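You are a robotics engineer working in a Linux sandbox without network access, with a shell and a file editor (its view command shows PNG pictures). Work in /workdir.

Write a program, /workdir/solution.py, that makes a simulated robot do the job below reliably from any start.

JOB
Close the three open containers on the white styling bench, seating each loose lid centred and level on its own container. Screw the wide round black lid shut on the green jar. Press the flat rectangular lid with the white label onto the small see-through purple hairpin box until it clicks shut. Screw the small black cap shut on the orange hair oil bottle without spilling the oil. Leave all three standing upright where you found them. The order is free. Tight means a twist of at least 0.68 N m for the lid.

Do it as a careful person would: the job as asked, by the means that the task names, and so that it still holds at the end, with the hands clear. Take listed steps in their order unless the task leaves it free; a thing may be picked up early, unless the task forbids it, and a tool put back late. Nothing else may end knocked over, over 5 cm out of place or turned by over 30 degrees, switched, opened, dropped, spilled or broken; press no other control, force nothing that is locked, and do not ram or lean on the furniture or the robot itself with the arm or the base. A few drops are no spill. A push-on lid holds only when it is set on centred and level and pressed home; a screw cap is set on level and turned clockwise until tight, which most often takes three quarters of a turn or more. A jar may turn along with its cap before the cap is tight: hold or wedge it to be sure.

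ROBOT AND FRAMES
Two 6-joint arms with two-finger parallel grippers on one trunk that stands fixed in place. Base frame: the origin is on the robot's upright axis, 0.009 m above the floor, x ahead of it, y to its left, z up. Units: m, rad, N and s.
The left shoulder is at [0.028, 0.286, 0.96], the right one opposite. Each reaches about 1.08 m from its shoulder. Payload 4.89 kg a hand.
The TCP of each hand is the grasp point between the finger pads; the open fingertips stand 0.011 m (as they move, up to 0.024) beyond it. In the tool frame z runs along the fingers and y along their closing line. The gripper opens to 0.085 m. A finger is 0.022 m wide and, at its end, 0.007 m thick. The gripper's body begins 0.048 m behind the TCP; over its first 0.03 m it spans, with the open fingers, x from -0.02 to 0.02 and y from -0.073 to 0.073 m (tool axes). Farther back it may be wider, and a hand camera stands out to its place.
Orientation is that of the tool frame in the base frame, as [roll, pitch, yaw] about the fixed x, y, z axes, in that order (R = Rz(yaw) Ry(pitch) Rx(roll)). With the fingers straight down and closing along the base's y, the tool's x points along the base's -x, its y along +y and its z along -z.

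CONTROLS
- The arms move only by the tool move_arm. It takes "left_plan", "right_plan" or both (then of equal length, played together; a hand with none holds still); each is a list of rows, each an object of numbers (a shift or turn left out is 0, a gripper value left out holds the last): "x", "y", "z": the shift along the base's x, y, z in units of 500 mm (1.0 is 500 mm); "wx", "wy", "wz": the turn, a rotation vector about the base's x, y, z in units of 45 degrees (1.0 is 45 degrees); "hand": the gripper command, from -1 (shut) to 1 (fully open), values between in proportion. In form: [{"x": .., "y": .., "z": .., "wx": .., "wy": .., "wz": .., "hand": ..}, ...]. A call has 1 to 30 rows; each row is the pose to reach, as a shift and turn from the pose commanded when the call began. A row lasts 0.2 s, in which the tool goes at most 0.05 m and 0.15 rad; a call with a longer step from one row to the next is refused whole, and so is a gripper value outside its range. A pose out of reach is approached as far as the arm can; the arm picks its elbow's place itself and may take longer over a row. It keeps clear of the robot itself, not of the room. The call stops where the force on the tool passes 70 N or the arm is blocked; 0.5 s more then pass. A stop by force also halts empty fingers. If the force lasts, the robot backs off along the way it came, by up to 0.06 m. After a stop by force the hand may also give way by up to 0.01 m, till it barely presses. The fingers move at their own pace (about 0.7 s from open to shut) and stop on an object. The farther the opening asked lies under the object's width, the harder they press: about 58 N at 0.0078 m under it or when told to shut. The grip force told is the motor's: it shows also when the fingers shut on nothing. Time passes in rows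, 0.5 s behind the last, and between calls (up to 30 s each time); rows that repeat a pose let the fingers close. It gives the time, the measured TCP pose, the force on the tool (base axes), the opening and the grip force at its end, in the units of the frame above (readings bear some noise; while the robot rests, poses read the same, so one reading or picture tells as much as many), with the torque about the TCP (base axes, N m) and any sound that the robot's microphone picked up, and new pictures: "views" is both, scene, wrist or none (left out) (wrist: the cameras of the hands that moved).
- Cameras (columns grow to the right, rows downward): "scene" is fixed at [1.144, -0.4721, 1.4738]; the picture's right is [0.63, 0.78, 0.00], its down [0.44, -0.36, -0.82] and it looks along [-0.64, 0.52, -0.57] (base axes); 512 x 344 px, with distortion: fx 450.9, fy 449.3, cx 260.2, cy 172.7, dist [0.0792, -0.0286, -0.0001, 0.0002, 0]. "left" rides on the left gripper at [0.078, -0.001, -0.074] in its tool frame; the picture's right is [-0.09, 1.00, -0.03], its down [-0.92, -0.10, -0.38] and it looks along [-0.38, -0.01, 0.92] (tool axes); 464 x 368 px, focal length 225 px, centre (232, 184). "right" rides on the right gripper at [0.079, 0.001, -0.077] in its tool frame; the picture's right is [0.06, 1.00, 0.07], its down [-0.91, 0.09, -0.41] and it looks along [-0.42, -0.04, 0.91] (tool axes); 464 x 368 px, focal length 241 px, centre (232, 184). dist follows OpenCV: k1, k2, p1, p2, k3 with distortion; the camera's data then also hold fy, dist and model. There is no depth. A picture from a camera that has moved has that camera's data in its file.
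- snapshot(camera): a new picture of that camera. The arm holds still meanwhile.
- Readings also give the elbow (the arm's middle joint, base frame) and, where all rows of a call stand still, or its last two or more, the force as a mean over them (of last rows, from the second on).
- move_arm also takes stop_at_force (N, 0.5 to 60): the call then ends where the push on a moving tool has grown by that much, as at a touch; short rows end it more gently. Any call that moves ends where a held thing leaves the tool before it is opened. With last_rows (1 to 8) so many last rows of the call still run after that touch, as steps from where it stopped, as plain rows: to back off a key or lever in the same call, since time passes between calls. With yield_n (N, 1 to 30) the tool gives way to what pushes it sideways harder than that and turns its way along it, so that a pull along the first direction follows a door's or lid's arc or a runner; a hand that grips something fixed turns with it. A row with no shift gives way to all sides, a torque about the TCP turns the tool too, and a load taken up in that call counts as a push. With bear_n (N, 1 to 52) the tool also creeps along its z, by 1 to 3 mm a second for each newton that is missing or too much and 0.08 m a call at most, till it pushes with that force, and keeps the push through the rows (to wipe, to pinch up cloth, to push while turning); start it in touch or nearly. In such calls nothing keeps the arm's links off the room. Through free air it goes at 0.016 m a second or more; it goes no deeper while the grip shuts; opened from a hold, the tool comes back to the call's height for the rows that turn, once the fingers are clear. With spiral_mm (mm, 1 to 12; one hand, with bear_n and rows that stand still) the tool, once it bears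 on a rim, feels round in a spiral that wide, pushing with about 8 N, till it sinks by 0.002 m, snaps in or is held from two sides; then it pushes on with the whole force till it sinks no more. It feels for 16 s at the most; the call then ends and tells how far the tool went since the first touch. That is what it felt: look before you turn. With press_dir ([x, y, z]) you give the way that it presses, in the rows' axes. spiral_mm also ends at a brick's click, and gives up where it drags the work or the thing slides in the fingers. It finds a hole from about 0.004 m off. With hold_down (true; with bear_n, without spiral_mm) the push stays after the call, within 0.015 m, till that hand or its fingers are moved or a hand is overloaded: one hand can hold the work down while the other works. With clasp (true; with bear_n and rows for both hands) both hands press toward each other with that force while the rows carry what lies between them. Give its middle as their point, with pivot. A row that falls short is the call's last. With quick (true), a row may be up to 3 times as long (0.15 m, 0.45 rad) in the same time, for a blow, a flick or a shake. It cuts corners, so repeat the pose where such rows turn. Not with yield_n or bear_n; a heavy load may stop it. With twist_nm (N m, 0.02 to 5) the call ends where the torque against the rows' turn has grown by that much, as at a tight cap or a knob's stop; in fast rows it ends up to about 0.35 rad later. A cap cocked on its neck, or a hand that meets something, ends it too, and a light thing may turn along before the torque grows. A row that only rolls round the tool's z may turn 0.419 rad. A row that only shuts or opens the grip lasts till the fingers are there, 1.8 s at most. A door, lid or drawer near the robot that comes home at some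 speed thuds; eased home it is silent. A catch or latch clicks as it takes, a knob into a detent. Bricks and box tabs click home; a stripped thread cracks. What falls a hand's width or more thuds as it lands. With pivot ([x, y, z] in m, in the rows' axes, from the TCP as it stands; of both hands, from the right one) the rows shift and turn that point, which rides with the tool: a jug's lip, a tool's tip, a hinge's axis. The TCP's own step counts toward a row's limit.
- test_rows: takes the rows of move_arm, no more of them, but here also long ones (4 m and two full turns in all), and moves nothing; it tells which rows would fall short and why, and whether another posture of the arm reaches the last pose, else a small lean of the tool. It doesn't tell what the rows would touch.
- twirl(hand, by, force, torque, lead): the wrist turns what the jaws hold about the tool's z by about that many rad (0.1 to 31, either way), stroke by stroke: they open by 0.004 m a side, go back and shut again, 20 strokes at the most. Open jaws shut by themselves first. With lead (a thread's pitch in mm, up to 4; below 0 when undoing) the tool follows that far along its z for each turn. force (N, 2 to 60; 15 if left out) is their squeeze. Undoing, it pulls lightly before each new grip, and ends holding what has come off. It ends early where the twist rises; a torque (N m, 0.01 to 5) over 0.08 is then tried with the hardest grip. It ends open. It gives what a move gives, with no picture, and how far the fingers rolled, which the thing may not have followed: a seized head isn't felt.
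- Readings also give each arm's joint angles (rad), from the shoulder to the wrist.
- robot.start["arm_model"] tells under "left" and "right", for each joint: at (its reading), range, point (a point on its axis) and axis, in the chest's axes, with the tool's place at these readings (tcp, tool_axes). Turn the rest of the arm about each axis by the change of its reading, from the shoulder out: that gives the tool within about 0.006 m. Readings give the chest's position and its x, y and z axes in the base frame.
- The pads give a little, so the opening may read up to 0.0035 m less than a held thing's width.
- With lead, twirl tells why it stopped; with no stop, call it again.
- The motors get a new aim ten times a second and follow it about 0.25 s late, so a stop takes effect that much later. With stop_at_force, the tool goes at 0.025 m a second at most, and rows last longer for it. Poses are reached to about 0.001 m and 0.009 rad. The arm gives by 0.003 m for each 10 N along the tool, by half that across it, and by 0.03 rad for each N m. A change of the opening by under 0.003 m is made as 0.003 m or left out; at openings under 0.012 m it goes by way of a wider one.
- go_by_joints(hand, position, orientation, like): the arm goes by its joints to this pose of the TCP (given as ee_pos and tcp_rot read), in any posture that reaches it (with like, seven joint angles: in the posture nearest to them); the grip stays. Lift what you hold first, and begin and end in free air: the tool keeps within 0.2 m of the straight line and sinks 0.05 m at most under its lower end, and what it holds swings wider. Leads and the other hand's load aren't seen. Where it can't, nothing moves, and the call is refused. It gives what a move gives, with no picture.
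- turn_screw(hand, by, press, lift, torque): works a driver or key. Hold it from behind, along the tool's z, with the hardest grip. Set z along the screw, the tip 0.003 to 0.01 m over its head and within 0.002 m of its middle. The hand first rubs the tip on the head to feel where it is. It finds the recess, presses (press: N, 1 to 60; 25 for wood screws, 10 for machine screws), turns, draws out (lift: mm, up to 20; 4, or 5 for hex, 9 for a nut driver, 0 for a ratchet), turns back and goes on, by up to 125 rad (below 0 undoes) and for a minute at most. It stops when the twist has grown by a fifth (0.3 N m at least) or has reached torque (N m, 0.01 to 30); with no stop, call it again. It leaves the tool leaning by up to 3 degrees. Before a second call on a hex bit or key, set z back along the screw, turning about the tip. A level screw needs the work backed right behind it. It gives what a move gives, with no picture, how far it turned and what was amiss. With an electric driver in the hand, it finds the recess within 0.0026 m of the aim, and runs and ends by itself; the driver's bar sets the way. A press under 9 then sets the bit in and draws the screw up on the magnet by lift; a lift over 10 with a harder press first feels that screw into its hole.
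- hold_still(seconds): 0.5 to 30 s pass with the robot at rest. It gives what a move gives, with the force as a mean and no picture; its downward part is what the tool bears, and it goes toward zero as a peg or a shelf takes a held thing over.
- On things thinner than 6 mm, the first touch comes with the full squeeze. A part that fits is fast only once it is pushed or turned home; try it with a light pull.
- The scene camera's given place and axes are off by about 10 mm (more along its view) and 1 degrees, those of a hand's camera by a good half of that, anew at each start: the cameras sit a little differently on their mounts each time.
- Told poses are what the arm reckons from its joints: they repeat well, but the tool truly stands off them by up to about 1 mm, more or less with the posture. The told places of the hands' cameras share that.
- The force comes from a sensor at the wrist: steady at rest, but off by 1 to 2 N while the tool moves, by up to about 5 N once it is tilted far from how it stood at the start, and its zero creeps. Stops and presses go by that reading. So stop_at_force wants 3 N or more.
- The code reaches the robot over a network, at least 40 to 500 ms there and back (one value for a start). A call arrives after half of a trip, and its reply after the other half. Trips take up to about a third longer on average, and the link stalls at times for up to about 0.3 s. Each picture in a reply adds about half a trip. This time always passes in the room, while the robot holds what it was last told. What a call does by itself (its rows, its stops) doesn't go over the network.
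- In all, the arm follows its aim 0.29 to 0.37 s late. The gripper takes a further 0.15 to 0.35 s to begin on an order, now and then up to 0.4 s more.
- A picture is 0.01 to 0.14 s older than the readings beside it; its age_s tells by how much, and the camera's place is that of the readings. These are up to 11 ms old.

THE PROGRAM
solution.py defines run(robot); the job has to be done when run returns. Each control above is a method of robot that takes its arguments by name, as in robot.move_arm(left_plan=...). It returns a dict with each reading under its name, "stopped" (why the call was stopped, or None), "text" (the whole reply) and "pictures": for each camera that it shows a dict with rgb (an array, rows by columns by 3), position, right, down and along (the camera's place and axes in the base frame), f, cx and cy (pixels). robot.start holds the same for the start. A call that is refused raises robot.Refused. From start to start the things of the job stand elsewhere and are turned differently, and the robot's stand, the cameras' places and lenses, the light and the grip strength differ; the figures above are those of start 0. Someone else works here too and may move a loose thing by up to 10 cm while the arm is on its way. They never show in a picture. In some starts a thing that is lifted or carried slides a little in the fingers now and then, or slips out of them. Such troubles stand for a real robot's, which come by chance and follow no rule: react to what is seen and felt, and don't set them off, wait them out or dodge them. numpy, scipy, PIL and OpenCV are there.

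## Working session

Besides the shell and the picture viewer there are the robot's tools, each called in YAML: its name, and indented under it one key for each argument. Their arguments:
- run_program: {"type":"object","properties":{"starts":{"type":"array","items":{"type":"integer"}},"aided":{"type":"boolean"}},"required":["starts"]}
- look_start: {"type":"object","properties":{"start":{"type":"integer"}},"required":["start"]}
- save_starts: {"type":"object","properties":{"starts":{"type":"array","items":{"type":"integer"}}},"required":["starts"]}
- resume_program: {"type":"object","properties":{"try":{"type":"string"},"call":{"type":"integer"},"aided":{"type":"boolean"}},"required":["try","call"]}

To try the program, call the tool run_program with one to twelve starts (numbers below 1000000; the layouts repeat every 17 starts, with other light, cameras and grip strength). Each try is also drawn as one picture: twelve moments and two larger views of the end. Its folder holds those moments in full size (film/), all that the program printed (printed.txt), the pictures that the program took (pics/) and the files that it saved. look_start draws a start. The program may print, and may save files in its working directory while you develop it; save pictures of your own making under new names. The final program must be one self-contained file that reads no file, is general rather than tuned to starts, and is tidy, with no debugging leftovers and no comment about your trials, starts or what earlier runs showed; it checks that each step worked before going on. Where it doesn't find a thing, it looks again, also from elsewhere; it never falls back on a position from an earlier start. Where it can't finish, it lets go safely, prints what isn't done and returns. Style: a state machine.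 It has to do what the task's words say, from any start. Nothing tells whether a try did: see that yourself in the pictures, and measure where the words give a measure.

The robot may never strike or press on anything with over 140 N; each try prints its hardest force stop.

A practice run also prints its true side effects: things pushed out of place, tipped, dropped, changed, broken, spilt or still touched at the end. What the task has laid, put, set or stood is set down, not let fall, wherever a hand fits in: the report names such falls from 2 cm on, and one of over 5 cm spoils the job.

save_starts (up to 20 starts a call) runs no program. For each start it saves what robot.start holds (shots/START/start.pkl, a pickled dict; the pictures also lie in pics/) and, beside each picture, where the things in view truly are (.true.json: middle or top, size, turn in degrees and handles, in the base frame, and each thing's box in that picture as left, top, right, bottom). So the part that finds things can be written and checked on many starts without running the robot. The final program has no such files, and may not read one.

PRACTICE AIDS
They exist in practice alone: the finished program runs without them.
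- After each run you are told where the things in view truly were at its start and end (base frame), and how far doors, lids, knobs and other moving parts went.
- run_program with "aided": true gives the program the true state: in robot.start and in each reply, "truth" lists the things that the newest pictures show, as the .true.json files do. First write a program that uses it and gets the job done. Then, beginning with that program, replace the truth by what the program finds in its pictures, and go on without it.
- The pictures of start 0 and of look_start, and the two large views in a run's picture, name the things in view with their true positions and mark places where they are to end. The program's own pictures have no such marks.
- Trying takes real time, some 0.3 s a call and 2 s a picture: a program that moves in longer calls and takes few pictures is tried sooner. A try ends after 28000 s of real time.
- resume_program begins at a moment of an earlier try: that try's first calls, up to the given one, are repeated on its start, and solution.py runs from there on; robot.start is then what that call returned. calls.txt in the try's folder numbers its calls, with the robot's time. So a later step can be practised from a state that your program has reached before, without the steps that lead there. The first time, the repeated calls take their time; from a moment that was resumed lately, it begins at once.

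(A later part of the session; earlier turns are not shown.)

```bash
cd /workdir && cat src/d_scene.py
```

```text
# --------------------------------------------------------------------------
# The bench and what stands on it
# --------------------------------------------------------------------------

WORK_AREA = np.array([[0.56, -0.8], [1.1, 0.8]])
MAP_STEP, VOXEL = 0.003, 0.008
MOUNT_SPREADS = (0.005, 0.005, 0.01, 0.008, 0.008, 0.008)
PLACE_SPREADS = {X: 0.01, Y: 0.01, YAW: 0.3}
POSE_SPREADS = {**PLACE_SPREADS, FOOT: 0.015, TILT_X: 0.3, TILT_Y: 0.3}
SURE = 0.58  # the share of its outline by which a thing counts as seen


def grid(area, step, z):
    xs, ys = (np.arange(low, high + step / 2, step) for low, high in area.T)
    return np.stack(np.meshgrid(xs, ys, [z], indexing="ij"), axis=-1)[:, :, 0]


def around(point, radius):
    return point[:2] + radius * np.array([[-1.0], [1.0]])


def fuse(views, mask, points, doubt=0.5):
    """The mean of a mask over the views that have each point in sight, lessened where these are few."""
    values = np.array([view.shows(mask, points) for view in views])
    return np.nansum(values, axis=0) / (np.isfinite(values).sum(axis=0) + doubt)


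def mean_over(image, patch):
    return cv2.filter2D(image, -1, patch / patch.sum())


def peaks(score, least, count):
    """The cells of the highest peaks of a score."""
    cells = map(tuple, np.argwhere((score == ndimage.maximum_filter(score, 15)) & (score > least)))
    return sorted(cells, key=lambda cell: -score[cell])[:count]


def likely_places(thing, views, area, count):
    """Copies of a thing at the places where a patch of its colour and size shows."""
    plane = grid(area, MAP_STEP, thing.foot[2])
    colour, light = (fuse(views, mask, plane + thing.kind.plain_at * thing.height * UP)
                     for mask in (thing.kind.colour, "light"))
    patch = grid(around(np.zeros(2), 22 * MAP_STEP), MAP_STEP, 0.0)
    yaws = [0.0] if thing.is_round else np.arange(24) * np.pi / 12
    scores = []
    for yaw in yaws:
        model = thing.moved(np.zeros(3), yaw)
        gap = model.distance(patch)
        scores.append(mean_over(colour, gap < -0.002) - mean_over(colour, (gap > 0.005) & (gap < 0.018)))
        if thing.name == "box lid":
            beside = Label(model).distance(patch)
            contrast = mean_over(light, beside < 0) - mean_over(light, (beside > 0) & (beside < 0.006))
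            scores[-1] += 6 * np.clip(contrast, 0, 0.2) * mean_over(colour, (gap < 0) & (beside > 0))
    score, best_yaw = np.max(scores, axis=0), np.argmax(scores, axis=0)
    return [thing.moved(plane[cell], yaws[best_yaw[cell]]) for cell in peaks(score, 0.06, count)]


def likely_jars(views, count):
    """Jars at the places, at any height, where the views agree on a green patch with bare bench round it."""
    space = np.array([grid(WORK_AREA, 0.008, z) for z in np.arange(0.62, 1.04, 0.008)])
    green, bare = (fuse(views, mask, space, doubt=2.0) ** 2 for mask in ("green", "bare"))
    score = ndimage.gaussian_filter(green, 2.2) * ndimage.gaussian_filter(bare, (0, 8, 8))
    return [Thing("jar", space[cell] - 0.02 * UP) for cell in peaks(score, 1e-4, count)]


class Scene:
    """What is known of the bench, the six things of the job and everything else that stands there."""

    def __init__(self):
        self.mounts = {side: np.zeros(6) for side in SIDE}
        self.things = {}
        self.level = self.edge = self.edge_yaw = self.edge_span = None
        self.voxels = self.seen = self.seen_bare = self.room = None

    def is_raised(self, thing):
        """Whether a thing lies on another and not on the bench."""
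        return bool(thing.foot[2] > self.level + 0.004)

    def inset(self, points):
        """How far points lie inside the bench's front edge and its ends."""
        ahead, along, _ = np.moveaxis(self.edge.to_local(points), -1, 0)
        return np.minimum(ahead, np.minimum(along - self.edge_span[0], self.edge_span[1] - along))

    def measure(self, thing, views, spreads, reaches=(10, 7, 5, 3, 2.5), extra=()):
        """Fits a thing to views, in place, and returns how well it then shows."""
        pairs = [(view, thing) for view in views if view.holds(thing.foot)]
        unknowns = [*unknowns_of(thing, spreads), *extra]
        return support(fit(pairs, unknowns, self.things.values(), reaches)) if pairs else 0.0

    def refine(self, thing, views):
        """Fits a thing's place and the camera's mount to a few views taken with one hand."""
        mount = [Unknown([views[0].mount], index, 0.03 * spread) for index, spread in enumerate(MOUNT_SPREADS)]
        self.measure(thing, views, PLACE_SPREADS, (5, 3, 2.5), mount)

    def is_possible(self, thing):
        """Whether a thing can be where it seems to be: not in the bench, nor in the place of another."""
        return thing.lowest > self.level - 0.006 and not any(
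            other.distance(thing.foot) < -0.003 and abs(other.foot[2] - thing.foot[2]) < 0.01
            for other in self.things.values() if other.name != thing.name)

    def matches(self, guesses, views, spreads):
        """Fits guesses at one thing and returns those that show, as (mark, thing), best first."""
        found = []
        for thing in guesses:
            width, height = thing.width, thing.height
            mark = self.measure(thing, views, spreads)
            mark -= 2 * abs(thing.width / width - 1) + abs(thing.height / height - 1) / 2
            if mark > SURE and self.is_possible(thing):
                found.append((mark, thing))
        return sorted(found, key=lambda match: -match[0])

    def find(self, model, views, area, spreads=PLACE_SPREADS):
        """A copy of the model, upright and as high as that, where the views show it; or None."""
        found = self.matches([model.moved(model.foot), *likely_places(model, views, area, 5)], views, spreads)
        return found[0][1] if found else None

    def find_fallen(self, lid, views, area):
        """A copy of a lid where the views show it, be it tilted, upside down or on top of something; or None."""
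        seeds = [seed for height in np.arange(0, 0.065, 0.015)
                 for seed in likely_places(lid.moved((self.level + height) * UP), views, area, 2)]
        seeds += [lid.moved(thing.top - lid.height / 2 * UP, thing.yaw + flip) for thing in self.things.values()
                  if LID_OF.get(thing.name) == lid.name for flip in (0.0, np.pi)]
        tilts = [(0.0, 0.0), *product((0.6, 1.3), np.arange(4) * np.pi / 2)]
        for face in (0.0,) if lid.is_round else (0.0, np.pi):
            guesses = [seed.tipped((face + angle) * heading(seed.yaw + way)) for seed in seeds for angle, way in tilts]
            for mark, found in self.matches(guesses, views, POSE_SPREADS):
                if not self.is_mouth(found, views):
                    flats = [found.laid_flat(level) for level in (self.level, found.middle[2] - found.height / 2)]
                    flats = [flat for flat in flats if self.measure(flat, views, PLACE_SPREADS) > mark - 0.08]
                    return flats[0] if flats else found
        return None

    def is_mouth(self, lid, views):
        """Whether what has the outline of a lid is rather the mouth of an open container."""
        if lid.is_round:
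            rim = lid.middle + 0.9 * (lid.vertices()[-RING_POINTS:] - lid.middle)
            return fuse(views, lid.kind.colour, rim).mean() < 0.45
        return lid.is_upside_down and lid.lowest > self.level + 0.006

    @staticmethod
    def has_left(thing, views):
        """Whether the views have a thing's place in sight and show none of its colour there."""
        inside = (thing.vertices() + thing.middle) / 2
        colour = np.array([view.shows(thing.kind.colour, inside) for view in views])
        return np.isfinite(colour).mean() > 0.4 and np.nanmean(colour) < 0.15

    def calibrate(self, views, level=None):
        """Fits the cameras' mounts, the things and, unless it is given, the bench's height to each other."""
        things = list(self.things.values())
        unknowns = [Unknown([mount], index, spread, mount[index]) for mount in self.mounts.values()
                    for index, spread in enumerate(MOUNT_SPREADS)]
        if level is None:
            unknowns.append(Unknown([thing.values for thing in things], FOOT, 0.02))
        for thing in things:
            thing.values[FOOT] = level or thing.foot[2]
            sizes = {WIDTH: 0.05 * thing.width, HEIGHT: 0.05 * thing.height, LONG_SIDE: 0.02}
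            unknowns += unknowns_of(thing, {**PLACE_SPREADS, **sizes})
        pairs = [(view, thing) for view in views for thing in things if view.holds(thing.foot)]
        fit(pairs, unknowns, things, (12, 12, 10, 8, 6, 4, 3, 2.5, 2.5) if level is None else (4, 3, 2.5, 2.5))
        self.level = float(things[0].foot[2])

    def find_jar(self, views):
        """Starts afresh by finding the jar, and by it the height of the bench. Returns the jar, or None."""
        for jar in likely_jars(views, 5):
            for mount in self.mounts.values():
                mount[:] = 0.0
            if sum(view.holds(jar.foot) for view in views) > 1:
                self.things = {"jar": jar}
                self.calibrate(views)
                if self.measure(jar, views, {}, ()) > SURE and abs(jar.width / jar.kind.width - 1) < 0.2:
                    return jar
        self.things = {}
        return None

    def map_out(self, views):
        """Finds the things in views of the whole bench and returns the names of those still missing."""
        jar = self.find_jar(views)
        if jar is None:
            return list(KINDS)
        for name in list(KINDS)[1:]:
            model = Thing(name, self.level * UP)
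            model.values[[WIDTH, HEIGHT]] *= [jar.width / jar.kind.width, jar.height / jar.kind.height]
            sizes = {WIDTH: 0.02 * model.width, HEIGHT: 0.02 * model.height, LONG_SIDE: 0.02}
            thing = self.find(model, views, WORK_AREA, {**PLACE_SPREADS, **sizes})
            if thing:
                self.things[name] = thing
                if thing.is_round:
                    self.calibrate(views)
        self.find_edge(views)
        self.voxels = np.stack([grid(WORK_AREA, VOXEL, self.level + z) for z in np.arange(0.006, 0.2, VOXEL)], 2)
        self.seen, self.seen_bare = np.zeros((2,) + self.voxels.shape[:3])
        self.carve(views)
        return [name for name in KINDS if name not in self.things]

    def find_edge(self, views):
        """The front edge, as a frame whose x points into the bench, and how far it runs to both sides."""
        feet = np.array([thing.foot for thing in self.things.values()])
        area = np.array([[0.45, -0.45], [0.9, 0.45]])
        plane = grid(area, MAP_STEP, self.level)
        light = np.array([view.shows("light", plane) for view in views])
        rises = np.clip(light[:, 2:] - light[:, :-2], -0.1, 0.1)
        rise = np.nansum(rises, axis=0) / (np.isfinite(rises).sum(axis=0) + 0.5)
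        along = np.arange(-0.44, 0.44, 0.01)

        def contrast(x, yaw):
            line = np.array([x, 0.0]) + along[:, None] * heading(yaw + np.pi / 2)[:2]
            return sample(rise, ((line - area[0]) / MAP_STEP - [1, 0])[:, ::-1], 0.0)

        lines = [(x, yaw) for x, yaw in product(np.arange(0.5, 0.85, 0.002), np.arange(-0.3, 0.3, 0.006))
                 if np.min((feet - [x, 0, 0]) @ heading(yaw)) > 0.005]
        x, yaw = max(lines, key=lambda line: contrast(*line).mean())
        self.edge, self.edge_yaw = Pose(np.array([x, 0.0, self.level]), turn(yaw * UP)), yaw
        sharp = along[ndimage.uniform_filter1d(contrast(x, yaw), 5) > 0.4 * contrast(x, yaw).mean()]
        self.edge_span = sharp.min(), sharp.max()

    def carve(self, views):
        """Frees the space through which the views see bare bench; the rest counts as taken."""
        for view in views:
            bare = view.shows("bare", self.voxels)
            self.seen += np.isfinite(bare)
            self.seen_bare += bare > 0.5
        for thing in self.things.values():
            self.seen_bare[thing.distance(self.voxels) < 0.016] += 1000
        solid = (self.seen_bare < np.clip(0.2 * self.seen, 1, 2)) & (self.edge.to_local(self.voxels)[..., 0] > 0.01)
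        solid[:, :, 2:] = np.logical_and.accumulate(solid[:, :, 2:], axis=2)
        solid = ndimage.binary_opening(solid, np.ones((2, 2, 1)))
        self.room = ndimage.distance_transform_edt(~solid, VOXEL) - VOXEL / 2

    def clearance(self, spheres, but=()):
        """The least gap between a set of spheres (x, y, z, radius) and what stands on the bench."""
        points, radii = spheres[..., :3], spheres[..., 3]
        cells = (points - self.voxels[0, 0, 0]) / VOXEL
        inside = np.clip(cells, 0, np.array(self.room.shape) - 1)
        gap = ndimage.map_coordinates(self.room, np.moveaxis(inside, -1, 0), order=1)
        gap += np.linalg.norm(cells - inside, axis=-1) * VOXEL
        for thing in self.things.values():
            if thing.name not in but:
                gap = np.minimum(gap, thing.distance(points))
        return np.min(gap - radii, axis=-1)
```

```bash
cd /workdir && cat src/e_plan.py src/f_arm.py
```

```text
# --------------------------------------------------------------------------
# Planning grasps and ways
# --------------------------------------------------------------------------

SQUEEZES = {**dict.fromkeys(KINDS, FULL_OPENING), "box lid": 0.006}  # by how much the fingers undercut a width
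FINGER_HALF_WIDTH = 0.011
FINGER_SPHERES, ARM_SPHERES = 12, 5  # how many of the spheres of an arm cover its fingers, its wrist and forearm
SAFE_HEIGHT = 0.215  # of the TCP over the bench
HOVER = 0.045  # of the TCP over its place at a grasp
LID_HOVER = 0.025  # of a held lid over its container
STATION_INSET = 0.053  # keeps the holding hand's camera in front of the bench
LIFTS, LIFT_COSTS = np.array([0.005, 0.03, 0.055]), np.array([1.0, 6.0, 15.0])


def hand_spheres(opening):
    """Spheres (x, y, z, radius), in the tool frame, that cover a hand."""
    tip, half = fingertip(opening), opening / 2
    finger = np.array([[-0.007, half + 0.004, tip - 0.004, 0.005], [0.007, half + 0.004, tip - 0.004, 0.005],
                       [0, half + 0.005, tip - 0.016, 0.009], [0, half + 0.007, tip - 0.033, 0.013],
                       [0, half + 0.012, tip - 0.056, 0.02], [0, 0.046, -0.075, 0.022]])
    body = [[0, 0, -0.078, 0.03], [0, 0, -0.125, 0.042], [0, 0, -0.18, 0.045],
            [0.084, 0, -0.09, 0.023], [0.055, 0, -0.115, 0.022], [-0.04, 0, -0.096, 0.025]]
    return np.vstack([finger, finger * [1, -1, 1, 1], body])


def arm_spheres(side, pose, opening, load=()):
    """Spheres that cover a hand, its load, its wrist and its forearm. `pose.at` may be an array of points."""
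    local = np.vstack([hand_spheres(opening), *load])
    joints = arm_joints(side, pose)[0]
    forearm = [joints[..., :1, :] * share + joints[..., 1:2, :] * (1 - share) for share in (0.25, 0.5)]
    points = np.concatenate([pose.at[..., None, :] + local[:, :3] @ pose.axes.T, joints[..., 1:, :], *forearm], -2)
    radii = np.concatenate([local[:, 3], np.full(ARM_SPHERES, 0.062)])
    return np.concatenate([points, np.broadcast_to(radii[:, None], points.shape[:-1] + (1,))], axis=-1)


def as_load(things, grasp):
    """The spheres of held things, in the tool frame."""
    return [np.column_stack([grasp.to_local(spheres[:, :3]), spheres[:, 3]])
            for spheres in (thing.spheres() for thing in things)]


def gap_between(first, second):
    distances = np.linalg.norm(first[..., None, :3] - second[:, :3], axis=-1)
    return np.min(distances - first[..., None, 3] - second[:, 3], axis=(-2, -1))


def tightness(gap, ample):
    """A cost that grows from 0 at an ample gap to 1 at none."""
    return np.clip(1 - gap / ample, 0, None) ** 2


def handle_width(thing, yaw=0.0):
    """How wide a thing is between the fingers of a hand with that yaw."""
    along, across, _ = np.abs(heading(yaw + np.pi / 2) @ thing.frame().axes)
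    lengthwise = not thing.is_round and along > across
    return thing.width * (thing.values[LONG_SIDE] if lengthwise else thing.kind.handle[0])


def opening_for(thing, yaw=0.0):
    opening = handle_width(thing, yaw) + 0.014
    return opening if opening < FULL_OPENING - 0.004 else FULL_OPENING


def grasp_pose(thing, yaw, lean=0.0):
    """The pose in which the fingers hold a thing by its upper end."""
    axes = attitude(yaw, lean)
    depth = thing.kind.handle[1] * thing.height - FINGER_HALF_WIDTH * (abs(np.sin(lean)) + np.cos(lean))
    return Pose(thing.top - depth * UP, axes).backed(fingertip(handle_width(thing, yaw)) - FINGER_HALF_WIDTH)


def shut_lid(lid, container):
    """A screw lid as it sits on its closed container."""
    return lid.moved(container.top + (0.004 - lid.height) * UP)


@dataclass
class Grasp:
    side: str
    yaw: float
    lean: float
    cost: float

    def on(self, thing):
        """The pose of this grasp, squared up to the thing as it is now known."""
        correction = 0.0 if thing.is_round else wrap(thing.yaw - self.yaw, np.pi / 2)
        return grasp_pose(thing, self.yaw + correction, self.lean)


@dataclass
class Station:
    """A place by the bench's edge where one hand can hold a container while the other turns its lid."""
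    foot: np.ndarray
    cost: float
    turner: str = None


class Planner:
    """Plans for one arm. `beside` are spheres to keep off, such as those of the other arm."""

    def __init__(self, scene, beside=None):
        self.scene, self.beside = scene, beside

    def gap(self, spheres, but=()):
        gap = self.scene.clearance(spheres, but)
        return gap if self.beside is None else np.minimum(gap, gap_between(spheres, self.beside))

    def headroom(self, spheres):
        """The least gap between spheres and the bench top."""
        return float(np.min(spheres[:, 2] - spheres[:, 3])) - self.scene.level

    def route(self, side, start, goal, opening, load=(), but=()):
        """Poses that lead to a goal: over the top of everything, or with a load as low as there is room."""
        def gap(pose):
            spheres = arm_spheres(side, pose, opening, load)
            return min(self.gap(spheres, but), self.headroom(spheres) + 0.006 if load else np.inf)

        least = min(0.003, gap(start) - 0.004, gap(goal) - 0.004)
        for height in np.arange(0.035 if load else SAFE_HEIGHT, 0.34, 0.02):
            up, over = (within_reach(side, pose.raised(max(0.0, self.scene.level + height - pose.at[2])))
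                        for pose in (start, goal))
            across = [within_reach(side, pose) for pose in up.toward(over, 0.03, 0.14)]
            if not all(reaches(side, pose) and gap(pose) > 0.012 for pose in across):
                continue
            rise, fall = self.climb(side, start, up), self.climb(side, goal, over)[::-1]
            if all(gap(pose) > least for pose in rise + fall):
                return rise[1:] + across + fall[1:]
        raise Setback(f"the {side} hand has no free way")

    def low_route(self, side, start, goal, opening, load, but):
        """Like `route`, but a load stays close over the bench, where it cannot fall far, as long as there is room."""
        def is_free(pose):
            spheres = arm_spheres(side, pose, opening, load)
            return reaches(side, pose) and self.gap(spheres, but) > 0.018 and self.headroom(spheres) > 0.005

        lifted = start.raised(0.012)
        for share in np.linspace(0.9, 0, 10):
            near = Pose(lifted.at + share * (goal.at - start.at) * [1, 1, 0], goal.axes)
            leg = lifted.toward(near, 0.03, 0.14)
            if all(map(is_free, leg)):
                with suppress(Setback):
                    return [lifted] + leg + self.route(side, near, goal, opening, load, but)
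        return self.route(side, start, goal, opening, load, but)

    @staticmethod
    def climb(side, low, high):
        """Poses from `low` straight up to the height of `high`, drawn back where the reach ends."""
        rise = high.at[2] - low.at[2]
        return [low] + [within_reach(side, low.raised(step))
                        for step in np.linspace(0, rise, int(np.ceil(rise / 0.025 - 1e-6)) + 1)[1:]]

    def viewpoints(self, side, thing, avoid=()):
        """Two poses high over a thing that see it from different sides, and from others than `avoid` do."""
        options = []
        for yaw, lean in product(np.arange(-1.8, 1.9, 0.45), (0.0, 0.2, 0.4, 0.6, 0.8)):
            pose = Pose(thing.top, attitude(yaw, lean, bearing(side, thing.top)))
            pose = pose.backed(max(0.07, self.scene.level + SAFE_HEIGHT - thing.top[2]) / np.cos(lean))
            if reaches(side, pose) and self.gap(arm_spheres(side, pose, FULL_OPENING)) > 0.015:
                camera = pose.to_base(CAMERA_PLACE)
                sight = np.column_stack([np.linspace(thing.top, camera, 12)[2:], np.zeros(10)])
                blocked = tightness(self.gap(sight, [thing.name]), thing.radius)
                stale = sum(length(camera - view.told.at) < 0.04 for view in avoid)
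                options.append((pose, camera, 0.06 * lean + 0.05 * blocked + 0.1 * stale))
        if not options:
            raise Setback(f"the {side} hand cannot look at the {thing.name}")
        first, second = max(product(options, options), key=lambda pair: (
            length(pair[0][1] - pair[0][0].at - pair[1][1] + pair[1][0].at) - pair[0][2] - pair[1][2]))
        return first[0], second[0]

    def grasps(self, thing, sides=SIDE, leans=(0.0,), but=()):
        """The ways to take an upright thing from above, best first."""
        if thing.is_round:
            yaws = self.scene.edge_yaw + np.arange(-4, 5) * np.pi / 6
        else:
            yaws = [yaw for yaw in wrap(thing.yaw + np.arange(4) * np.pi / 2) if abs(yaw) < 2.4]
        found = []
        for side, yaw, lean in product(sides, yaws, leans):
            poses = grasp_pose(thing, yaw, lean).shifted(np.outer([0.0, 0.02, HOVER], UP))
            play = opening_for(thing, yaw) - handle_width(thing, yaw)
            if play < 0.003 or not reaches(side, poses).all():
                continue
            spheres = arm_spheres(side, poses, opening_for(thing, yaw))
            gap = min(self.gap(spheres, [thing.name, *but]).min(), self.headroom(spheres[0, FINGER_SPHERES:]))
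            if gap > 0.002:
                cost = 0.3 * tightness(gap, 0.025) + tightness(play, 0.016) + 0.4 * abs(lean)
                cost += 0.02 * abs(yaw - bearing(side, thing.foot)) + 0.1 * length(thing.foot - arm_base(side))
                found.append(Grasp(side, yaw, lean, cost))
        return sorted(found, key=lambda grasp: grasp.cost)

    def pinches(self, lid):
        """The ways to grip a lid in any attitude across its width, as (cost, side, pose)."""
        frame = lid.frame()
        is_flat = abs(frame.axes[2, 2]) > 0.999
        if not lid.is_round:
            closings = [sign * frame.axes[:, axis] for sign, axis in product((1, -1), (0, 1))]
        elif is_flat:
            closings = heading(np.arange(12) * np.pi / 6)
        else:
            closings = [sign * lid.tilt_axis for sign in (1, -1)]
        shifts = (0.0,) if lid.is_round or is_flat else (0.0, 0.012, 0.024)
        for side, closing, lean, shift in product(SIDE, closings, np.linspace(-1.1, 1.1, 11), shifts):
            yaw = np.arctan2(-closing[0], closing[1])
            width = handle_width(lid, yaw)
            if abs(yaw) > 2.4 or width > FULL_OPENING - 0.003:
                continue
            axes = turn(-lean * closing) @ turn(np.arcsin(closing[2]) * heading(yaw)) @ attitude(yaw)
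            uphill = np.cross(closing, frame.axes[:, 2])
            pose = Pose(lid.middle + shift * np.sign(uphill[2]) * uphill, axes).backed(fingertip(width) - 0.008)
            tips = pose.to_base(corners((-0.011, 0.011), (-width / 2, width / 2), [fingertip(width)]))
            pose = pose.raised(max(0.0, self.scene.level + 0.001 - tips[:, 2].min()))
            way = pose.backed(np.array([[0.0], [0.02], [HOVER]]))
            spheres = arm_spheres(side, way, opening_for(lid, yaw))
            gap = min(self.gap(spheres, [lid.name]).min(), self.headroom(spheres[0, FINGER_SPHERES:]))
            if gap > 0 and reaches(side, way).all():
                yield tightness(gap, 0.015) + tightness(FULL_OPENING - width, 0.016) + 10 * shift, side, pose

    def righting(self, lid):
        """A hand, its pose round a lid, and the axes with which it lays that flat or lets it tip onto its rim."""
        options = []
        for (cost, side, pose), left_over in product(self.pinches(lid), np.linspace(0, 1.4, 8)):
            axis = lid.tilt_axis
            if lid.tilt > 3:
                axis = pose.axes[:, 1] * np.copysign(1, pose.swing @ pose.axes[:, 1])
            laying = Pose(pose.at, turn(-max(0.0, lid.tilt - left_over) * axis) @ pose.axes)
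            laying = laying.raised(self.scene.level - lid.placed(laying.carrying(pose.relative(lid.frame()))).lowest)
            body = arm_spheres(side, laying, lid.width)[FINGER_SPHERES:]
            if reaches(side, laying) and self.headroom(body) > 0.006:
                cost += 3 * left_over ** 2 + 0.3 * (length(pose.swing) ** 2 + length(laying.swing) ** 2)
                options.append((cost, side, pose, laying.axes))
        if not options:
            raise Setback(f"the {lid.name} cannot be gripped where it lies")
        return min(options, key=lambda option: option[0])[1:]

    def free_spot(self, side, pose, opening, load=(), but=()):
        """A low pose, shifted across the bench to where there is room for the hand and its load."""
        poses = Pose(grid(around(pose.at, 0.24), 0.02, pose.at[2]).reshape(-1, 3), pose.axes)
        room = np.minimum(self.gap(arm_spheres(side, poses, opening, load), but), self.scene.inset(poses.at) - 0.04)
        handy = reaches(side, poses.raised(HOVER)) & reaches(side, Pose(poses.at + [0.02, 0, HOVER], attitude(0.0)))
        merit = np.minimum(room, 0.04) - 0.05 * np.linalg.norm(poses.at - pose.at, axis=1) + handy
        return Pose(poses.at[merit.argmax()], pose.axes)

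    def holding_pose(self, container):
        """The level hand that holds a container from the front."""
        height = 0.0235 if container.name == "jar" else 0.35 * container.height
        return Pose(container.foot + height * UP, attitude(self.scene.edge_yaw, np.pi / 2))

    def stations(self, container, lid):
        """The stations at which a container can be closed."""
        edge, (right_end, left_end) = self.scene.edge, self.scene.edge_span
        feet = [edge.to_base(np.array([STATION_INSET, along, 0.0]))
                for along in np.arange(right_end + 0.07, left_end - 0.07, 0.01)]
        if container.radius - 0.005 < edge.to_local(container.foot)[0] < STATION_INSET + 0.005:
            feet.append(container.foot)
        found = []
        for foot, turner in product(feet, SIDE):
            cost = self.station_cost(container.moved(foot), lid, turner)
            if cost is not None:
                found.append(Station(foot, cost, turner))
        return found

    def station_cost(self, container, lid, turner):
        """How awkward it is to close a container where it is; None if that cannot be done."""
        holder, fitted = OTHER[turner], self.scene.is_raised(lid)
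        but = [container.name, lid.name] if fitted else [container.name]
        hold = self.holding_pose(container)
        approach = hold.backed(np.array([[0.0], [0.05], [0.1], [0.1]])).shifted(np.outer([0, 0, 0, 0.2], UP))
        turning = [grasp_pose(shut_lid(lid, container), yaw) for yaw in np.arange(12) * np.pi / 6]
        if not (reaches(holder, approach).all() and reaches(turner, turning[0].raised(0.07))):
            return None
        holding = arm_spheres(holder, approach, FULL_OPENING)
        sweep = np.vstack([arm_spheres(turner, pose, opening_for(lid)) for pose in turning])
        gap = min(self.gap(container.spheres(), but), self.gap(holding, but).min(), self.gap(sweep, but))
        if gap < 0.008 or gap_between(sweep, holding[0, -ARM_SPHERES:]) < 0.03:
            return None
        cost = 0.5 * tightness(gap, 0.03) + 1.5 * max(0.0, abs(container.foot[1] - 0.05 * SIDE[turner]) - 0.15)
        if fitted:
            return cost
        occupied = np.vstack([holding[0], arm_spheres(holder, hold, container.width), container.spheres()])
        grasps = Planner(self.scene, occupied + [0, 0, 0, 0.008]).grasps(lid, [turner], but=but)
        return cost + grasps[0].cost + 0.2 * length(lid.foot - container.foot) if grasps else None

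    def carriage(self, things, stations):
        """The best grasp of the last of some stacked things, the best station, and the shifts that lead there."""
        names, start = [thing.name for thing in things], things[0].foot
        plans = []
        for grasp in self.grasps(things[-1], leans=(0.0, 0.2, 0.4, 0.6, 0.8), but=names)[:24]:
            if len(plans) > 3 or plans and min(plan[0] for plan in plans) < 0.8:
                break
            shifts, costs, before = self.carrying_costs(things, grasp, stations)
            ends = [np.linalg.norm(start + shifts - station.foot, axis=1).argmin() for station in stations]
            cost, end, station = min(((costs[end] + station.cost, end, station)
                                      for end, station in zip(ends, stations)), key=lambda option: option[0])
            if np.isfinite(cost):
                way = [station.foot - start + LIFTS[0] * UP]
                while end >= 0:
                    way.append(shifts[end])
                    end = before[end]
                smooth = ndimage.uniform_filter1d(np.array(way[::-1]), 3, axis=0, mode="nearest")
                plans.append((cost + grasp.cost, grasp, station, [way[-1], *smooth, way[0]]))
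        if not plans:
            raise Setback(f"there is no way to carry the {names[0]}")
        return min(plans, key=lambda plan: plan[0])[1:]

    def carrying_costs(self, things, grasp, stations):
        """A lattice of shifts of a held thing, the cost of getting to each, and the shift before it."""
        scene, start, pose = self.scene, things[0].foot, grasp.on(things[-1])
        opening = opening_for(things[-1], grasp.yaw)
        ends = np.array([start] + [station.foot for station in stations])
        area = np.round([ends.min(axis=0)[:2] - [0.02, 0.15] - start[:2], ends.max(axis=0)[:2] + [0.08, 0.15] - start[:2]], 2)
        shifts = np.stack([grid(area, 0.01, lift) for lift in LIFTS], axis=2)
        on_bench = scene.edge.to_local(start + shifts)[..., 0] > min(0.05, scene.edge.to_local(ends)[:, 0].min()) - 0.008
        usable = on_bench & reaches(grasp.side, pose.shifted(shifts))
        gap = np.full(usable.shape, -1.0)
        gap[usable] = scene.clearance(arm_spheres(grasp.side, pose.shifted(shifts[usable]), opening,
                                                  as_load(things[:1], pose)), [thing.name for thing in things])
        at_an_end = np.minimum(np.linalg.norm(shifts, axis=-1), np.linalg.norm(start + shifts - ends[-1], axis=-1)) < 0.02
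        usable &= (gap > 0.004) | at_an_end
        price = (LIFT_COSTS + 12 * tightness(gap, 0.02)).ravel()

        numbers = np.pad(np.where(usable, np.arange(usable.size).reshape(usable.shape), -1), 1, constant_values=-1)
        shifts, links = shifts.reshape(-1, 3), []
        for step in ((1, 0, 0), (0, 1, 0), (1, 1, 0), (1, -1, 0), (0, 0, 1)):
            pairs = np.stack([numbers, np.roll(numbers, step, (0, 1, 2))]).reshape(2, -1)
            links.append(pairs[:, pairs.min(axis=0) >= 0])
        first, second = np.hstack(links)
        weights = np.linalg.norm(shifts[first] - shifts[second], axis=1) * (price[first] + price[second]) / 2
        costs, before = dijkstra(sparse.csr_matrix((weights, (first, second)), (len(shifts),) * 2), directed=False,
                                 indices=np.linalg.norm(shifts, axis=1).argmin(), return_predecessors=True)
        return shifts, costs, before

    def lid_transfer(self, lid, box):
        """The best grasp of the box lid and the matching one that lays it on the box, or None."""
        leans = (0.0, 0.2, -0.2, 0.4, -0.4)
        pairs = [(take, lay) for take in self.grasps(lid, leans=leans, but=[box.name] * self.scene.is_raised(lid))
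                 for lay in self.grasps(lid.moved(box.top, box.yaw), [take.side], [take.lean], [box.name])
                 if abs(wrap(take.yaw - lid.yaw - lay.yaw + box.yaw, np.pi)) < 0.1]
        return min(pairs, key=lambda pair: pair[0].cost + pair[1].cost + 0.02 * abs(pair[0].yaw - pair[1].yaw),
                   default=None)


# --------------------------------------------------------------------------
# Working the arms
# --------------------------------------------------------------------------

TWIRL_SQUEEZE = 10  # N
TWIST_STIFFNESS = 17.0  # N m per rad, of two hands that turn against each other


class Link:
    """The way to the robot; it keeps the newest readings and the sounds heard."""

    def __init__(self, robot):
        self.robot, self.readings, self.sounds = robot, dict(robot.start), []

    def call(self, control, **arguments):
        try:
            reply = getattr(self.robot, control)(**arguments)
        except self.robot.Refused as refusal:
            raise Setback(f"{control} was refused: {refusal}") from refusal
        self.readings.update(reply)
        self.sounds += re.findall(r"heard: (.*)", reply["text"])
        return reply


class Arm:
    def __init__(self, link, side, mount):
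        self.link, self.side, self.mount = link, side, mount
        self.load = {}  # the frames of the things carried, in the tool frame, by name
        self.held_width, self.open_width = None, FULL_OPENING

    def reading(self, name):
        return np.array(self.link.readings[f"{self.side}_{name}"], float)

    pose = property(lambda self: Pose(self.reading("ee_pos"),
                                      Rotation.from_euler("xyz", self.reading("tcp_rot")).as_matrix()))
    opening = property(lambda self: float(np.clip(self.reading("gripper_width"), 0, FULL_OPENING)))
    spheres = property(lambda self: arm_spheres(self.side, self.pose, self.opening))
    squeezes = property(lambda self: self.reading("grip_force") > 5)
    holds = property(lambda self: bool(self.held_width and abs(self.opening - self.held_width) < 0.004 and self.squeezes))

    def follow(self, poses, opening=None, **options):
        """Moves through poses, one a row, and returns why that was stopped, or None."""
        start = self.pose
        for first in range(0, len(poses), 30):
            rows = []
            for pose in poses[first:first + 30]:
                numbers = [*(pose.at - start.at) / 0.5, *turn_between(start.axes, pose.axes) / (np.pi / 4)]
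                if opening is not None:
                    numbers.append(np.clip(2 * opening / FULL_OPENING - 1, -1, 1))
                rows.append(dict(zip(("x", "y", "z", "wx", "wy", "wz", "hand"), map(float, numbers))))
            stopped = self.link.call("move_arm", **{f"{self.side}_plan": rows}, **options)["stopped"]
            if stopped:
                return stopped
            start = pose
        return None

    def go_through(self, poses, opening=None):
        goal = poses[-1]
        for _ in range(2):
            stopped = self.follow(poses + [goal], opening)
            if stopped:
                raise Setback(f"the {self.side} hand was stopped: {stopped}")
            if length(self.pose.at - goal.at) < 0.005:
                return
            poses = self.pose.toward(goal, 0.025, 0.14)
        raise Setback(f"the {self.side} hand fell short of its aim")

    def go(self, pose, step=0.025, opening=None):
        self.go_through(self.pose.toward(pose, step, 0.14), opening)

    def settle(self, pose):
        """Takes out what error a move has left."""
        for _ in range(2):
            if length(self.pose.at - pose.at) > 0.0006 or length(turn_between(self.pose.axes, pose.axes)) > 0.006:
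                self.go(pose)

    def feel(self, pose, step=0.0025, force=4.0):
        """Creeps to a pose and returns whether something was touched on the way."""
        stopped = self.follow(self.pose.toward(pose, step, 0.05), stop_at_force=force)
        if stopped and "force" not in stopped:
            raise Setback(f"the {self.side} hand was stopped: {stopped}")
        return stopped is not None

    def land(self, pose, beyond):
        """Feels down to a pose at which a touch is expected, and `beyond` it if need be."""
        if self.feel(pose.raised(0.005), 0.003):
            return True
        self.settle(pose.raised(0.005))
        return self.feel(pose.raised(-beyond), 0.0015)

    def bear(self, force, **options):
        return self.follow([self.pose] * 5, bear_n=force, **options)

    def open(self, opening):
        self.load, self.held_width, self.open_width = {}, None, opening
        self.follow([self.pose], opening)

    def grip(self, width, squeeze=FULL_OPENING):
        """Shuts the fingers on something of about that width."""
        self.follow([self.pose], width - squeeze)
        if not (-0.005 < self.opening - width < 0.003 and self.squeezes):
            raise Setback(f"the {self.side} fingers shut to {self.opening:.4f} m instead of {width:.4f} m")
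        self.held_width = self.opening

    def twirl(self, angle, torque):
        """Turns a screw lid clockwise, stroke by stroke. Returns how far that went and why it ended, if early."""
        self.load = {}
        reply = self.link.call("twirl", hand=self.side, by=angle, force=TWIRL_SQUEEZE, torque=torque,
                               lead=float(np.copysign(4, angle)))
        return abs(float(re.search(r"fingers rolled: (\S+)", reply["text"])[1])), reply["stopped"]

    def twist(self, torque):
        """Turns what is gripped clockwise until it resists with that torque, and returns the torque reached."""
        slack, reached = self.reading("ft_torque")[2], [0.0]
        while len(reached) < 10 and reached[-1] < 0.92 * torque:
            angle = max(0.012, (torque - reached[-1]) / TWIST_STIFFNESS)
            self.go(Pose(self.pose.at, turn(-angle * UP) @ self.pose.axes))
            reached.append(self.reading("ft_torque")[2] - slack)
        self.go(Pose(self.pose.at, turn(0.8 * reached[-1] / TWIST_STIFFNESS * UP) @ self.pose.axes))
        return max(reached)

    def look(self, other=None):
        """A new view from this hand, which may have the other one in sight."""
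        picture = self.link.call("snapshot", camera=self.side)["pictures"][self.side]
        return View(picture, [(arm.pose, arm.opening) for arm in (self, other) if arm], self.mount)
```

```bash
cd /workdir && sed -n 1,300p src/g_job.py
```

```text
# --------------------------------------------------------------------------
# Skills: looking at, taking, carrying and setting down things
# --------------------------------------------------------------------------

# Viewpoints of the left hand as (x, y, yaw, lean); the right hand takes their mirror images.
FIRST_LOOKS = ((0.72, 0.25, -1.3, 0.25), (0.72, 0.25, -0.2, 0.45))
TOUR = ((0.70, 0.60, 0, 0.2), (0.86, 0.56, -1.5, 0), (0.86, 0.30, -1.5, 0), (0.84, 0.04, -1.5, 0),
        (0.70, 0.00, 0, 0.3), (0.82, 0.12, 1.3, 0), (0.86, 0.44, 1.5, 0), (0.72, 0.30, 0, 0.2))
FIRST_LOOK_HEIGHT = 1.24
TOUR_HEIGHT = 0.27  # over the bench


class Skills:
    def __init__(self, robot):
        self.link, self.scene = Link(robot), Scene()
        self.arms = {side: Arm(self.link, side, self.scene.mounts[side]) for side in SIDE}
        self.holder = None  # the arm that holds a container from the front
        self.recent = []  # the views in which a thing was last located
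        self.astray = set()  # the things that have fallen or gone
        self.homes = {}  # where the containers that have been handled stood before

    things = property(lambda self: self.scene.things)

    @property
    def planner(self):
        return Planner(self.scene, self.holder and self.holder.spheres)

    # ---- moving about

    @staticmethod
    def parking_pose(side, z):
        return Pose(np.array([0.54, 0.48 * SIDE[side], z]), attitude(0.0))

    def nearest_arm(self, thing):
        return min(self.arms.values(), key=lambda arm: length(thing.foot - arm_base(arm.side)))

    def carried(self, arm, pose):
        """The things in a hand, as they would be with the hand at a pose."""
        return [self.things[name].placed(pose.carrying(frame)) for name, frame in arm.load.items()]

    def travel(self, arm, goal, opening=None, but=()):
        """Takes a hand to a pose by a free way, after getting the other one out of the way if that is idle."""
        other = self.arms[OTHER[arm.side]]
        if other is not self.holder:
            self.park(other)
        load = as_load(self.carried(arm, arm.pose), arm.pose)
        self.pass_by(arm, goal, max(arm.opening, opening or 0.0), load, [*but, *arm.load])
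        if opening is not None and abs(opening - arm.opening) > 0.002:
            arm.open(opening)

    def park(self, arm):
        goal = self.parking_pose(arm.side, self.scene.level + TOUR_HEIGHT)
        if length(arm.pose.at - goal.at) > 0.06:
            self.pass_by(arm, goal, arm.opening)

    def pass_by(self, arm, goal, opening, load=(), but=()):
        """Takes a hand to a pose, clear of the things on the bench and of the other arm."""
        planner = Planner(self.scene, self.arms[OTHER[arm.side]].spheres)
        route = planner.low_route if load else planner.route
        arm.go_through(route(arm.side, arm.pose, goal, opening, load, but))

    # ---- looking and feeling

    def look_round(self, stops, z, shift=0.0):
        """Views from a row of viewpoints at one height, with one hand after the other."""
        views = []
        for side, arm in self.arms.items():
            for x, y, yaw, lean in stops:
                pose = Pose(np.array([x, (y + shift) * SIDE[side], z]), attitude(yaw * SIDE[side], lean))
                arm.go(within_reach(side, pose), 0.04, FULL_OPENING)
                views.append(arm.look())
            arm.go(self.parking_pose(side, z), 0.04)
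        return views

    def look_at(self, thing, arm, earlier=()):
        """Two new views of a thing from above."""
        views = []
        for pose in sorted(self.planner.viewpoints(arm.side, thing, earlier),
                           key=lambda pose: abs(pose.yaw - arm.pose.yaw)):
            self.travel(arm, pose, FULL_OPENING)
            views.append(arm.look(self.holder))
        return views

    def touch_bench(self):
        """The height of the bench, felt at a free spot among the things."""
        middle = np.mean([thing.foot for thing in self.things.values()], axis=0)
        arm = self.arms["left" if middle[1] > 0 else "right"]
        pose = self.planner.free_spot(arm.side, Pose(middle, attitude(0.0)).backed(fingertip(0.0)), 0.0)
        arm.open(0.0)
        self.travel(arm, pose.raised(HOVER))
        touched = arm.land(pose, 0.012)
        felt = arm.pose.at[2] - fingertip(0.0)
        arm.go(pose.raised(HOVER))
        return felt if touched and abs(felt - self.scene.level) < 0.008 else self.scene.level

    def locate(self, name, arm):
        """Looks at a thing from above, following it if it has moved, and returns it as it now stands."""
        tried = []
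        for _ in range(3):
            known = self.things[name]
            self.recent = self.look_at(known, arm, tried)
            tried += self.recent
            area = around(known.foot, 0.16)
            thing = self.scene.find(known, self.recent, area) or self.scene.find(known, tried, area)
            if thing:
                self.things[name], tried = thing, []
                if length(thing.foot - known.foot) < 0.04:
                    self.follow_neighbours(thing, self.recent)
                    return thing
        self.astray.add(name)
        raise Setback(f"the {name} is not near the place where it was")

    def follow_neighbours(self, thing, views):
        """Notes the new place of any other thing that the views show to have been moved."""
        for other in list(self.things.values()):
            if other is not thing and self.scene.has_left(other, views):
                self.things[other.name] = self.scene.find(other, views, around(other.foot, 0.14)) or other
                note("neighbour", other.name, (self.things[other.name].foot - other.foot) * 1e3)

    def confirm(self, name, view, tolerance=0.005):
        """Makes sure by a close view that a thing is where it should be, and returns it as it stands."""
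        known = self.things[name]
        thing = known.moved(known.foot)
        mark = self.scene.measure(thing, [view], PLACE_SPREADS)
        note("confirm", name, mark, (thing.foot - known.foot) * 1e3)
        if mark < 0.4 or length(thing.foot - known.foot) > tolerance:
            raise Setback(f"the {name} is not where it should be")
        if self.recent:
            self.scene.refine(thing, self.recent + [view])
        self.things[name], self.recent = thing, []
        return thing

    # ---- handling things

    def take(self, names, grasp):
        """Grips the last of some stacked things, which has just been located."""
        arm = self.arms[grasp.side]
        thing = self.things[names[-1]]
        if self.recent[0].mount is not arm.mount and length(self.locate(thing.name, arm).foot - thing.foot) > 0.006:
            raise Setback(f"the {thing.name} has been moved")
        opening, width = opening_for(thing, grasp.yaw), handle_width(thing, grasp.yaw)
        arm.open(opening)
        self.travel(arm, grasp.on(thing).raised(HOVER), but=names)
        thing = self.confirm(thing.name, arm.look())
        pose = grasp.on(thing)
        if thing.name == "box lid" and not self.scene.is_raised(thing):
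            sunk = fingertip(width) - fingertip(opening) + 0.001
            if not arm.land(pose.raised(-sunk), 0.006) or abs(arm.pose.at[2] + sunk - pose.at[2]) > 0.003:
                raise Setback("the fingers did not reach the bench beside the box lid")
            arm.go(arm.pose.raised(sunk))
        else:
            brink = pose.raised(thing.kind.handle[1] * thing.height + 0.002)
            touched = arm.feel(brink, 0.005)
            if not touched:
                arm.settle(brink)
            if touched or arm.feel(pose, 0.004):
                raise Setback(f"the fingers met something on their way round the {thing.name}")
        arm.grip(width, SQUEEZES[thing.name])
        before = thing.foot
        sizes = {WIDTH: 0.001, HEIGHT: 0.0003, LONG_SIDE: 0.02}
        mark = self.scene.measure(thing, [arm.look()], {X: 0.001, Y: 0.001, YAW: 0.03, **sizes})
        note("gripped", mark, (thing.foot - before) * 1e3, arm.pose.to_local(thing.foot) * 1e3, thing.width * 1e3)
        for name in names:
            self.things[name].values[[X, Y]] = thing.foot[:2]
            arm.load[name] = arm.pose.relative(self.things[name].frame())

    def check_load(self, arm):
        """Looks at how the gripped thing sits in the fingers, notes it if it has slid, and returns the view."""
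        name = list(arm.load)[-1]
        view, expected = arm.look(), arm.pose.carrying(arm.load[name])
        if not arm.holds:
            raise Setback(f"the {name} has slipped out of the fingers")
        thing = self.things[name].placed(expected)
        as_taken = self.scene.measure(thing, [view], {}, ())
        spreads = {X: 0.004, Y: 0.004, FOOT: 0.006, YAW: 0.05, TILT_X: 0.05, TILT_Y: 0.05}
        as_fitted = self.scene.measure(thing, [view], spreads, (22, 22, 16, 12, 8, 5, 3, 2.5))
        note("load", name, as_taken, as_fitted, (thing.foot - expected.at) @ arm.pose.axes * 1e3, np.degrees(thing.tilt))
        if as_fitted > max(SURE, as_taken + 0.2):
            arm.load = {other: arm.pose.relative(thing.frame().carrying(arm.load[name].relative(frame)))
                        for other, frame in arm.load.items()}
        return view

    def carry(self, names, stations):
        """Carries stacked things, just located, low over the bench to the best of some stations."""
        grasp, station, way = self.planner.carriage([self.things[name] for name in names], stations)
        arm = self.arms[grasp.side]
        self.take(names, grasp)
        self.homes.setdefault(names[0], self.things[names[0]].foot)
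        arm.go_through([arm.pose.shifted(shift) for shift in way])
        self.check_load(arm)
        self.set_down(arm)
        return station

    def put_aside(self, arm, axes):
        """Sets what a hand carries on a free spot of the bench, with the hand turned to `axes`."""
        pose = Pose(arm.pose.at, axes)
        things = self.carried(arm, pose)
        load, drop = as_load(things, pose), things[0].lowest - self.scene.level
        homes = [[*home, self.things[name].radius] for name, home in self.homes.items()]
        planner = Planner(self.scene, np.vstack([self.arms[OTHER[arm.side]].spheres, *homes]))
        spot = planner.free_spot(arm.side, pose.raised(-drop), arm.open_width, load, list(arm.load))
        self.travel(arm, spot.raised(max(drop, 0.015)))
        self.set_down(arm)

    def set_down(self, arm):
        """Lowers what a hand carries until it stands on the bench, and lets go."""
        thing = self.carried(arm, arm.pose)[0]
        if not arm.feel(arm.pose.raised(self.scene.level - thing.lowest - 0.02), 0.0015):
            raise Setback(f"the {thing.name} did not come to stand on the bench")
        self.let_go(arm, self.scene.level)

    def let_go(self, arm, level=None):
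        """Opens a hand and lifts it clear. What it carried is noted as standing upright, at `level` if given."""
        things = self.carried(arm, arm.pose)
        for thing in things:
            sunk = 0.0 if level is None else things[0].foot[2] - level
            self.things[thing.name] = thing.moved([*things[0].foot[:2], thing.foot[2] - sunk])
        arm.open(arm.open_width)
        arm.go(within_reach(arm.side, arm.pose.raised(HOVER)), 0.015)


# --------------------------------------------------------------------------
# The job, as a state machine: each state is a method that returns the next
# --------------------------------------------------------------------------

SNUG = 0.25  # N m
TWISTS = {"jar": 1.3, "bottle": 1.0}  # N m, aimed at
LEAST_TWISTS = {"jar": 0.75, "bottle": 0.55}  # N m; the jar's lid counts as tight from 0.68 on
LEAST_TURN, MOST_TURN = 2.6, 9.5  # rad, of a lid that runs down its thread
PRESS_FORCES = (15, 30, 42, 52)  # N
PATIENCE = 4  # setbacks with one container before the others get their turn
SETBACKS_TO_CLOSE, SETBACKS_TO_PUT_BACK, SETBACKS_IN_ALL = 12, 16, 20  # for each container


class Job(Skills):
    def __init__(self, robot):
        super().__init__(robot)
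        self.turned = {}  # for the containers whose lid has caught its thread, how far that has been turned
        self.tumbled = set()  # the screw lids that may lie on either face
        self.closed = set()
        self.faults = []
        self.setbacks = dict.fromkeys([None, *LID_OF], 0)
        self.name = None  # of the container in work
        self.worker = None  # the arm that handles its lid
        self.laying = None  # the grasp with which the box lid is laid on

    container = property(lambda self: self.things[self.name])
    lid = property(lambda self: self.things[LID_OF[self.name]])
    stack = property(lambda self: [self.name, LID_OF[self.name]] if self.name in self.turned else [self.name])

    def run(self):
        state = self.survey
        while state:
            try:
                note("STATE", state.__name__, self.name)
                state = state()
            except Setback as setback:
                state = self.after_setback(setback, self.recover)
        self.report()

    def after_setback(self, reason, remedy):
        print(f"Setback: {reason}")
        self.setbacks[self.name] += 1
        return remedy if self.setbacks[self.name] < SETBACKS_IN_ALL else self.give_up

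    def report(self):
        self.faults += [f"the {name} is not closed" for name in LID_OF if name not in self.closed]
        self.faults += [f"the {name} is not back in its place" for name in self.homes]
        print(f"Not done: {'; '.join(self.faults)}." if self.faults else "All three are closed and in their places.")

    def locate_container(self, arm):
        top = self.locate(self.stack[-1], arm)
        self.things[self.name] = self.container.moved([*top.foot[:2], self.scene.level])
        return self.container

    # ---- deciding what to do

    def survey(self):
        """Finds the bench and the things on it."""
        for shift in (0.0, 0.1, -0.08):
            first = self.look_round(FIRST_LOOKS, FIRST_LOOK_HEIGHT, shift)
            jar = self.scene.find_jar(first)
            views = first + self.look_round(TOUR, jar.foot[2] + TOUR_HEIGHT if jar else FIRST_LOOK_HEIGHT, shift)
            missing = self.scene.map_out(views)
            if not missing:
                break
        self.faults = [f"the {name} was not found" for name in missing]
        if not self.things:
            return None
        self.scene.calibrate(views, self.touch_bench())
        return self.choose

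    def choose(self):
        """Picks the container to work on, and its next step."""
        waiting = [name for name, lid in LID_OF.items() if name not in self.closed
                   and {name, lid} <= set(self.things) and self.setbacks[name] < SETBACKS_TO_CLOSE]
        next_up = min(waiting, key=lambda name: self.setbacks[name] // PATIENCE, default=None)
        away = [name for name in self.homes if name != next_up and self.setbacks[name] < SETBACKS_TO_PUT_BACK]
        self.name = away[0] if away else next_up
        if self.name is None:
```

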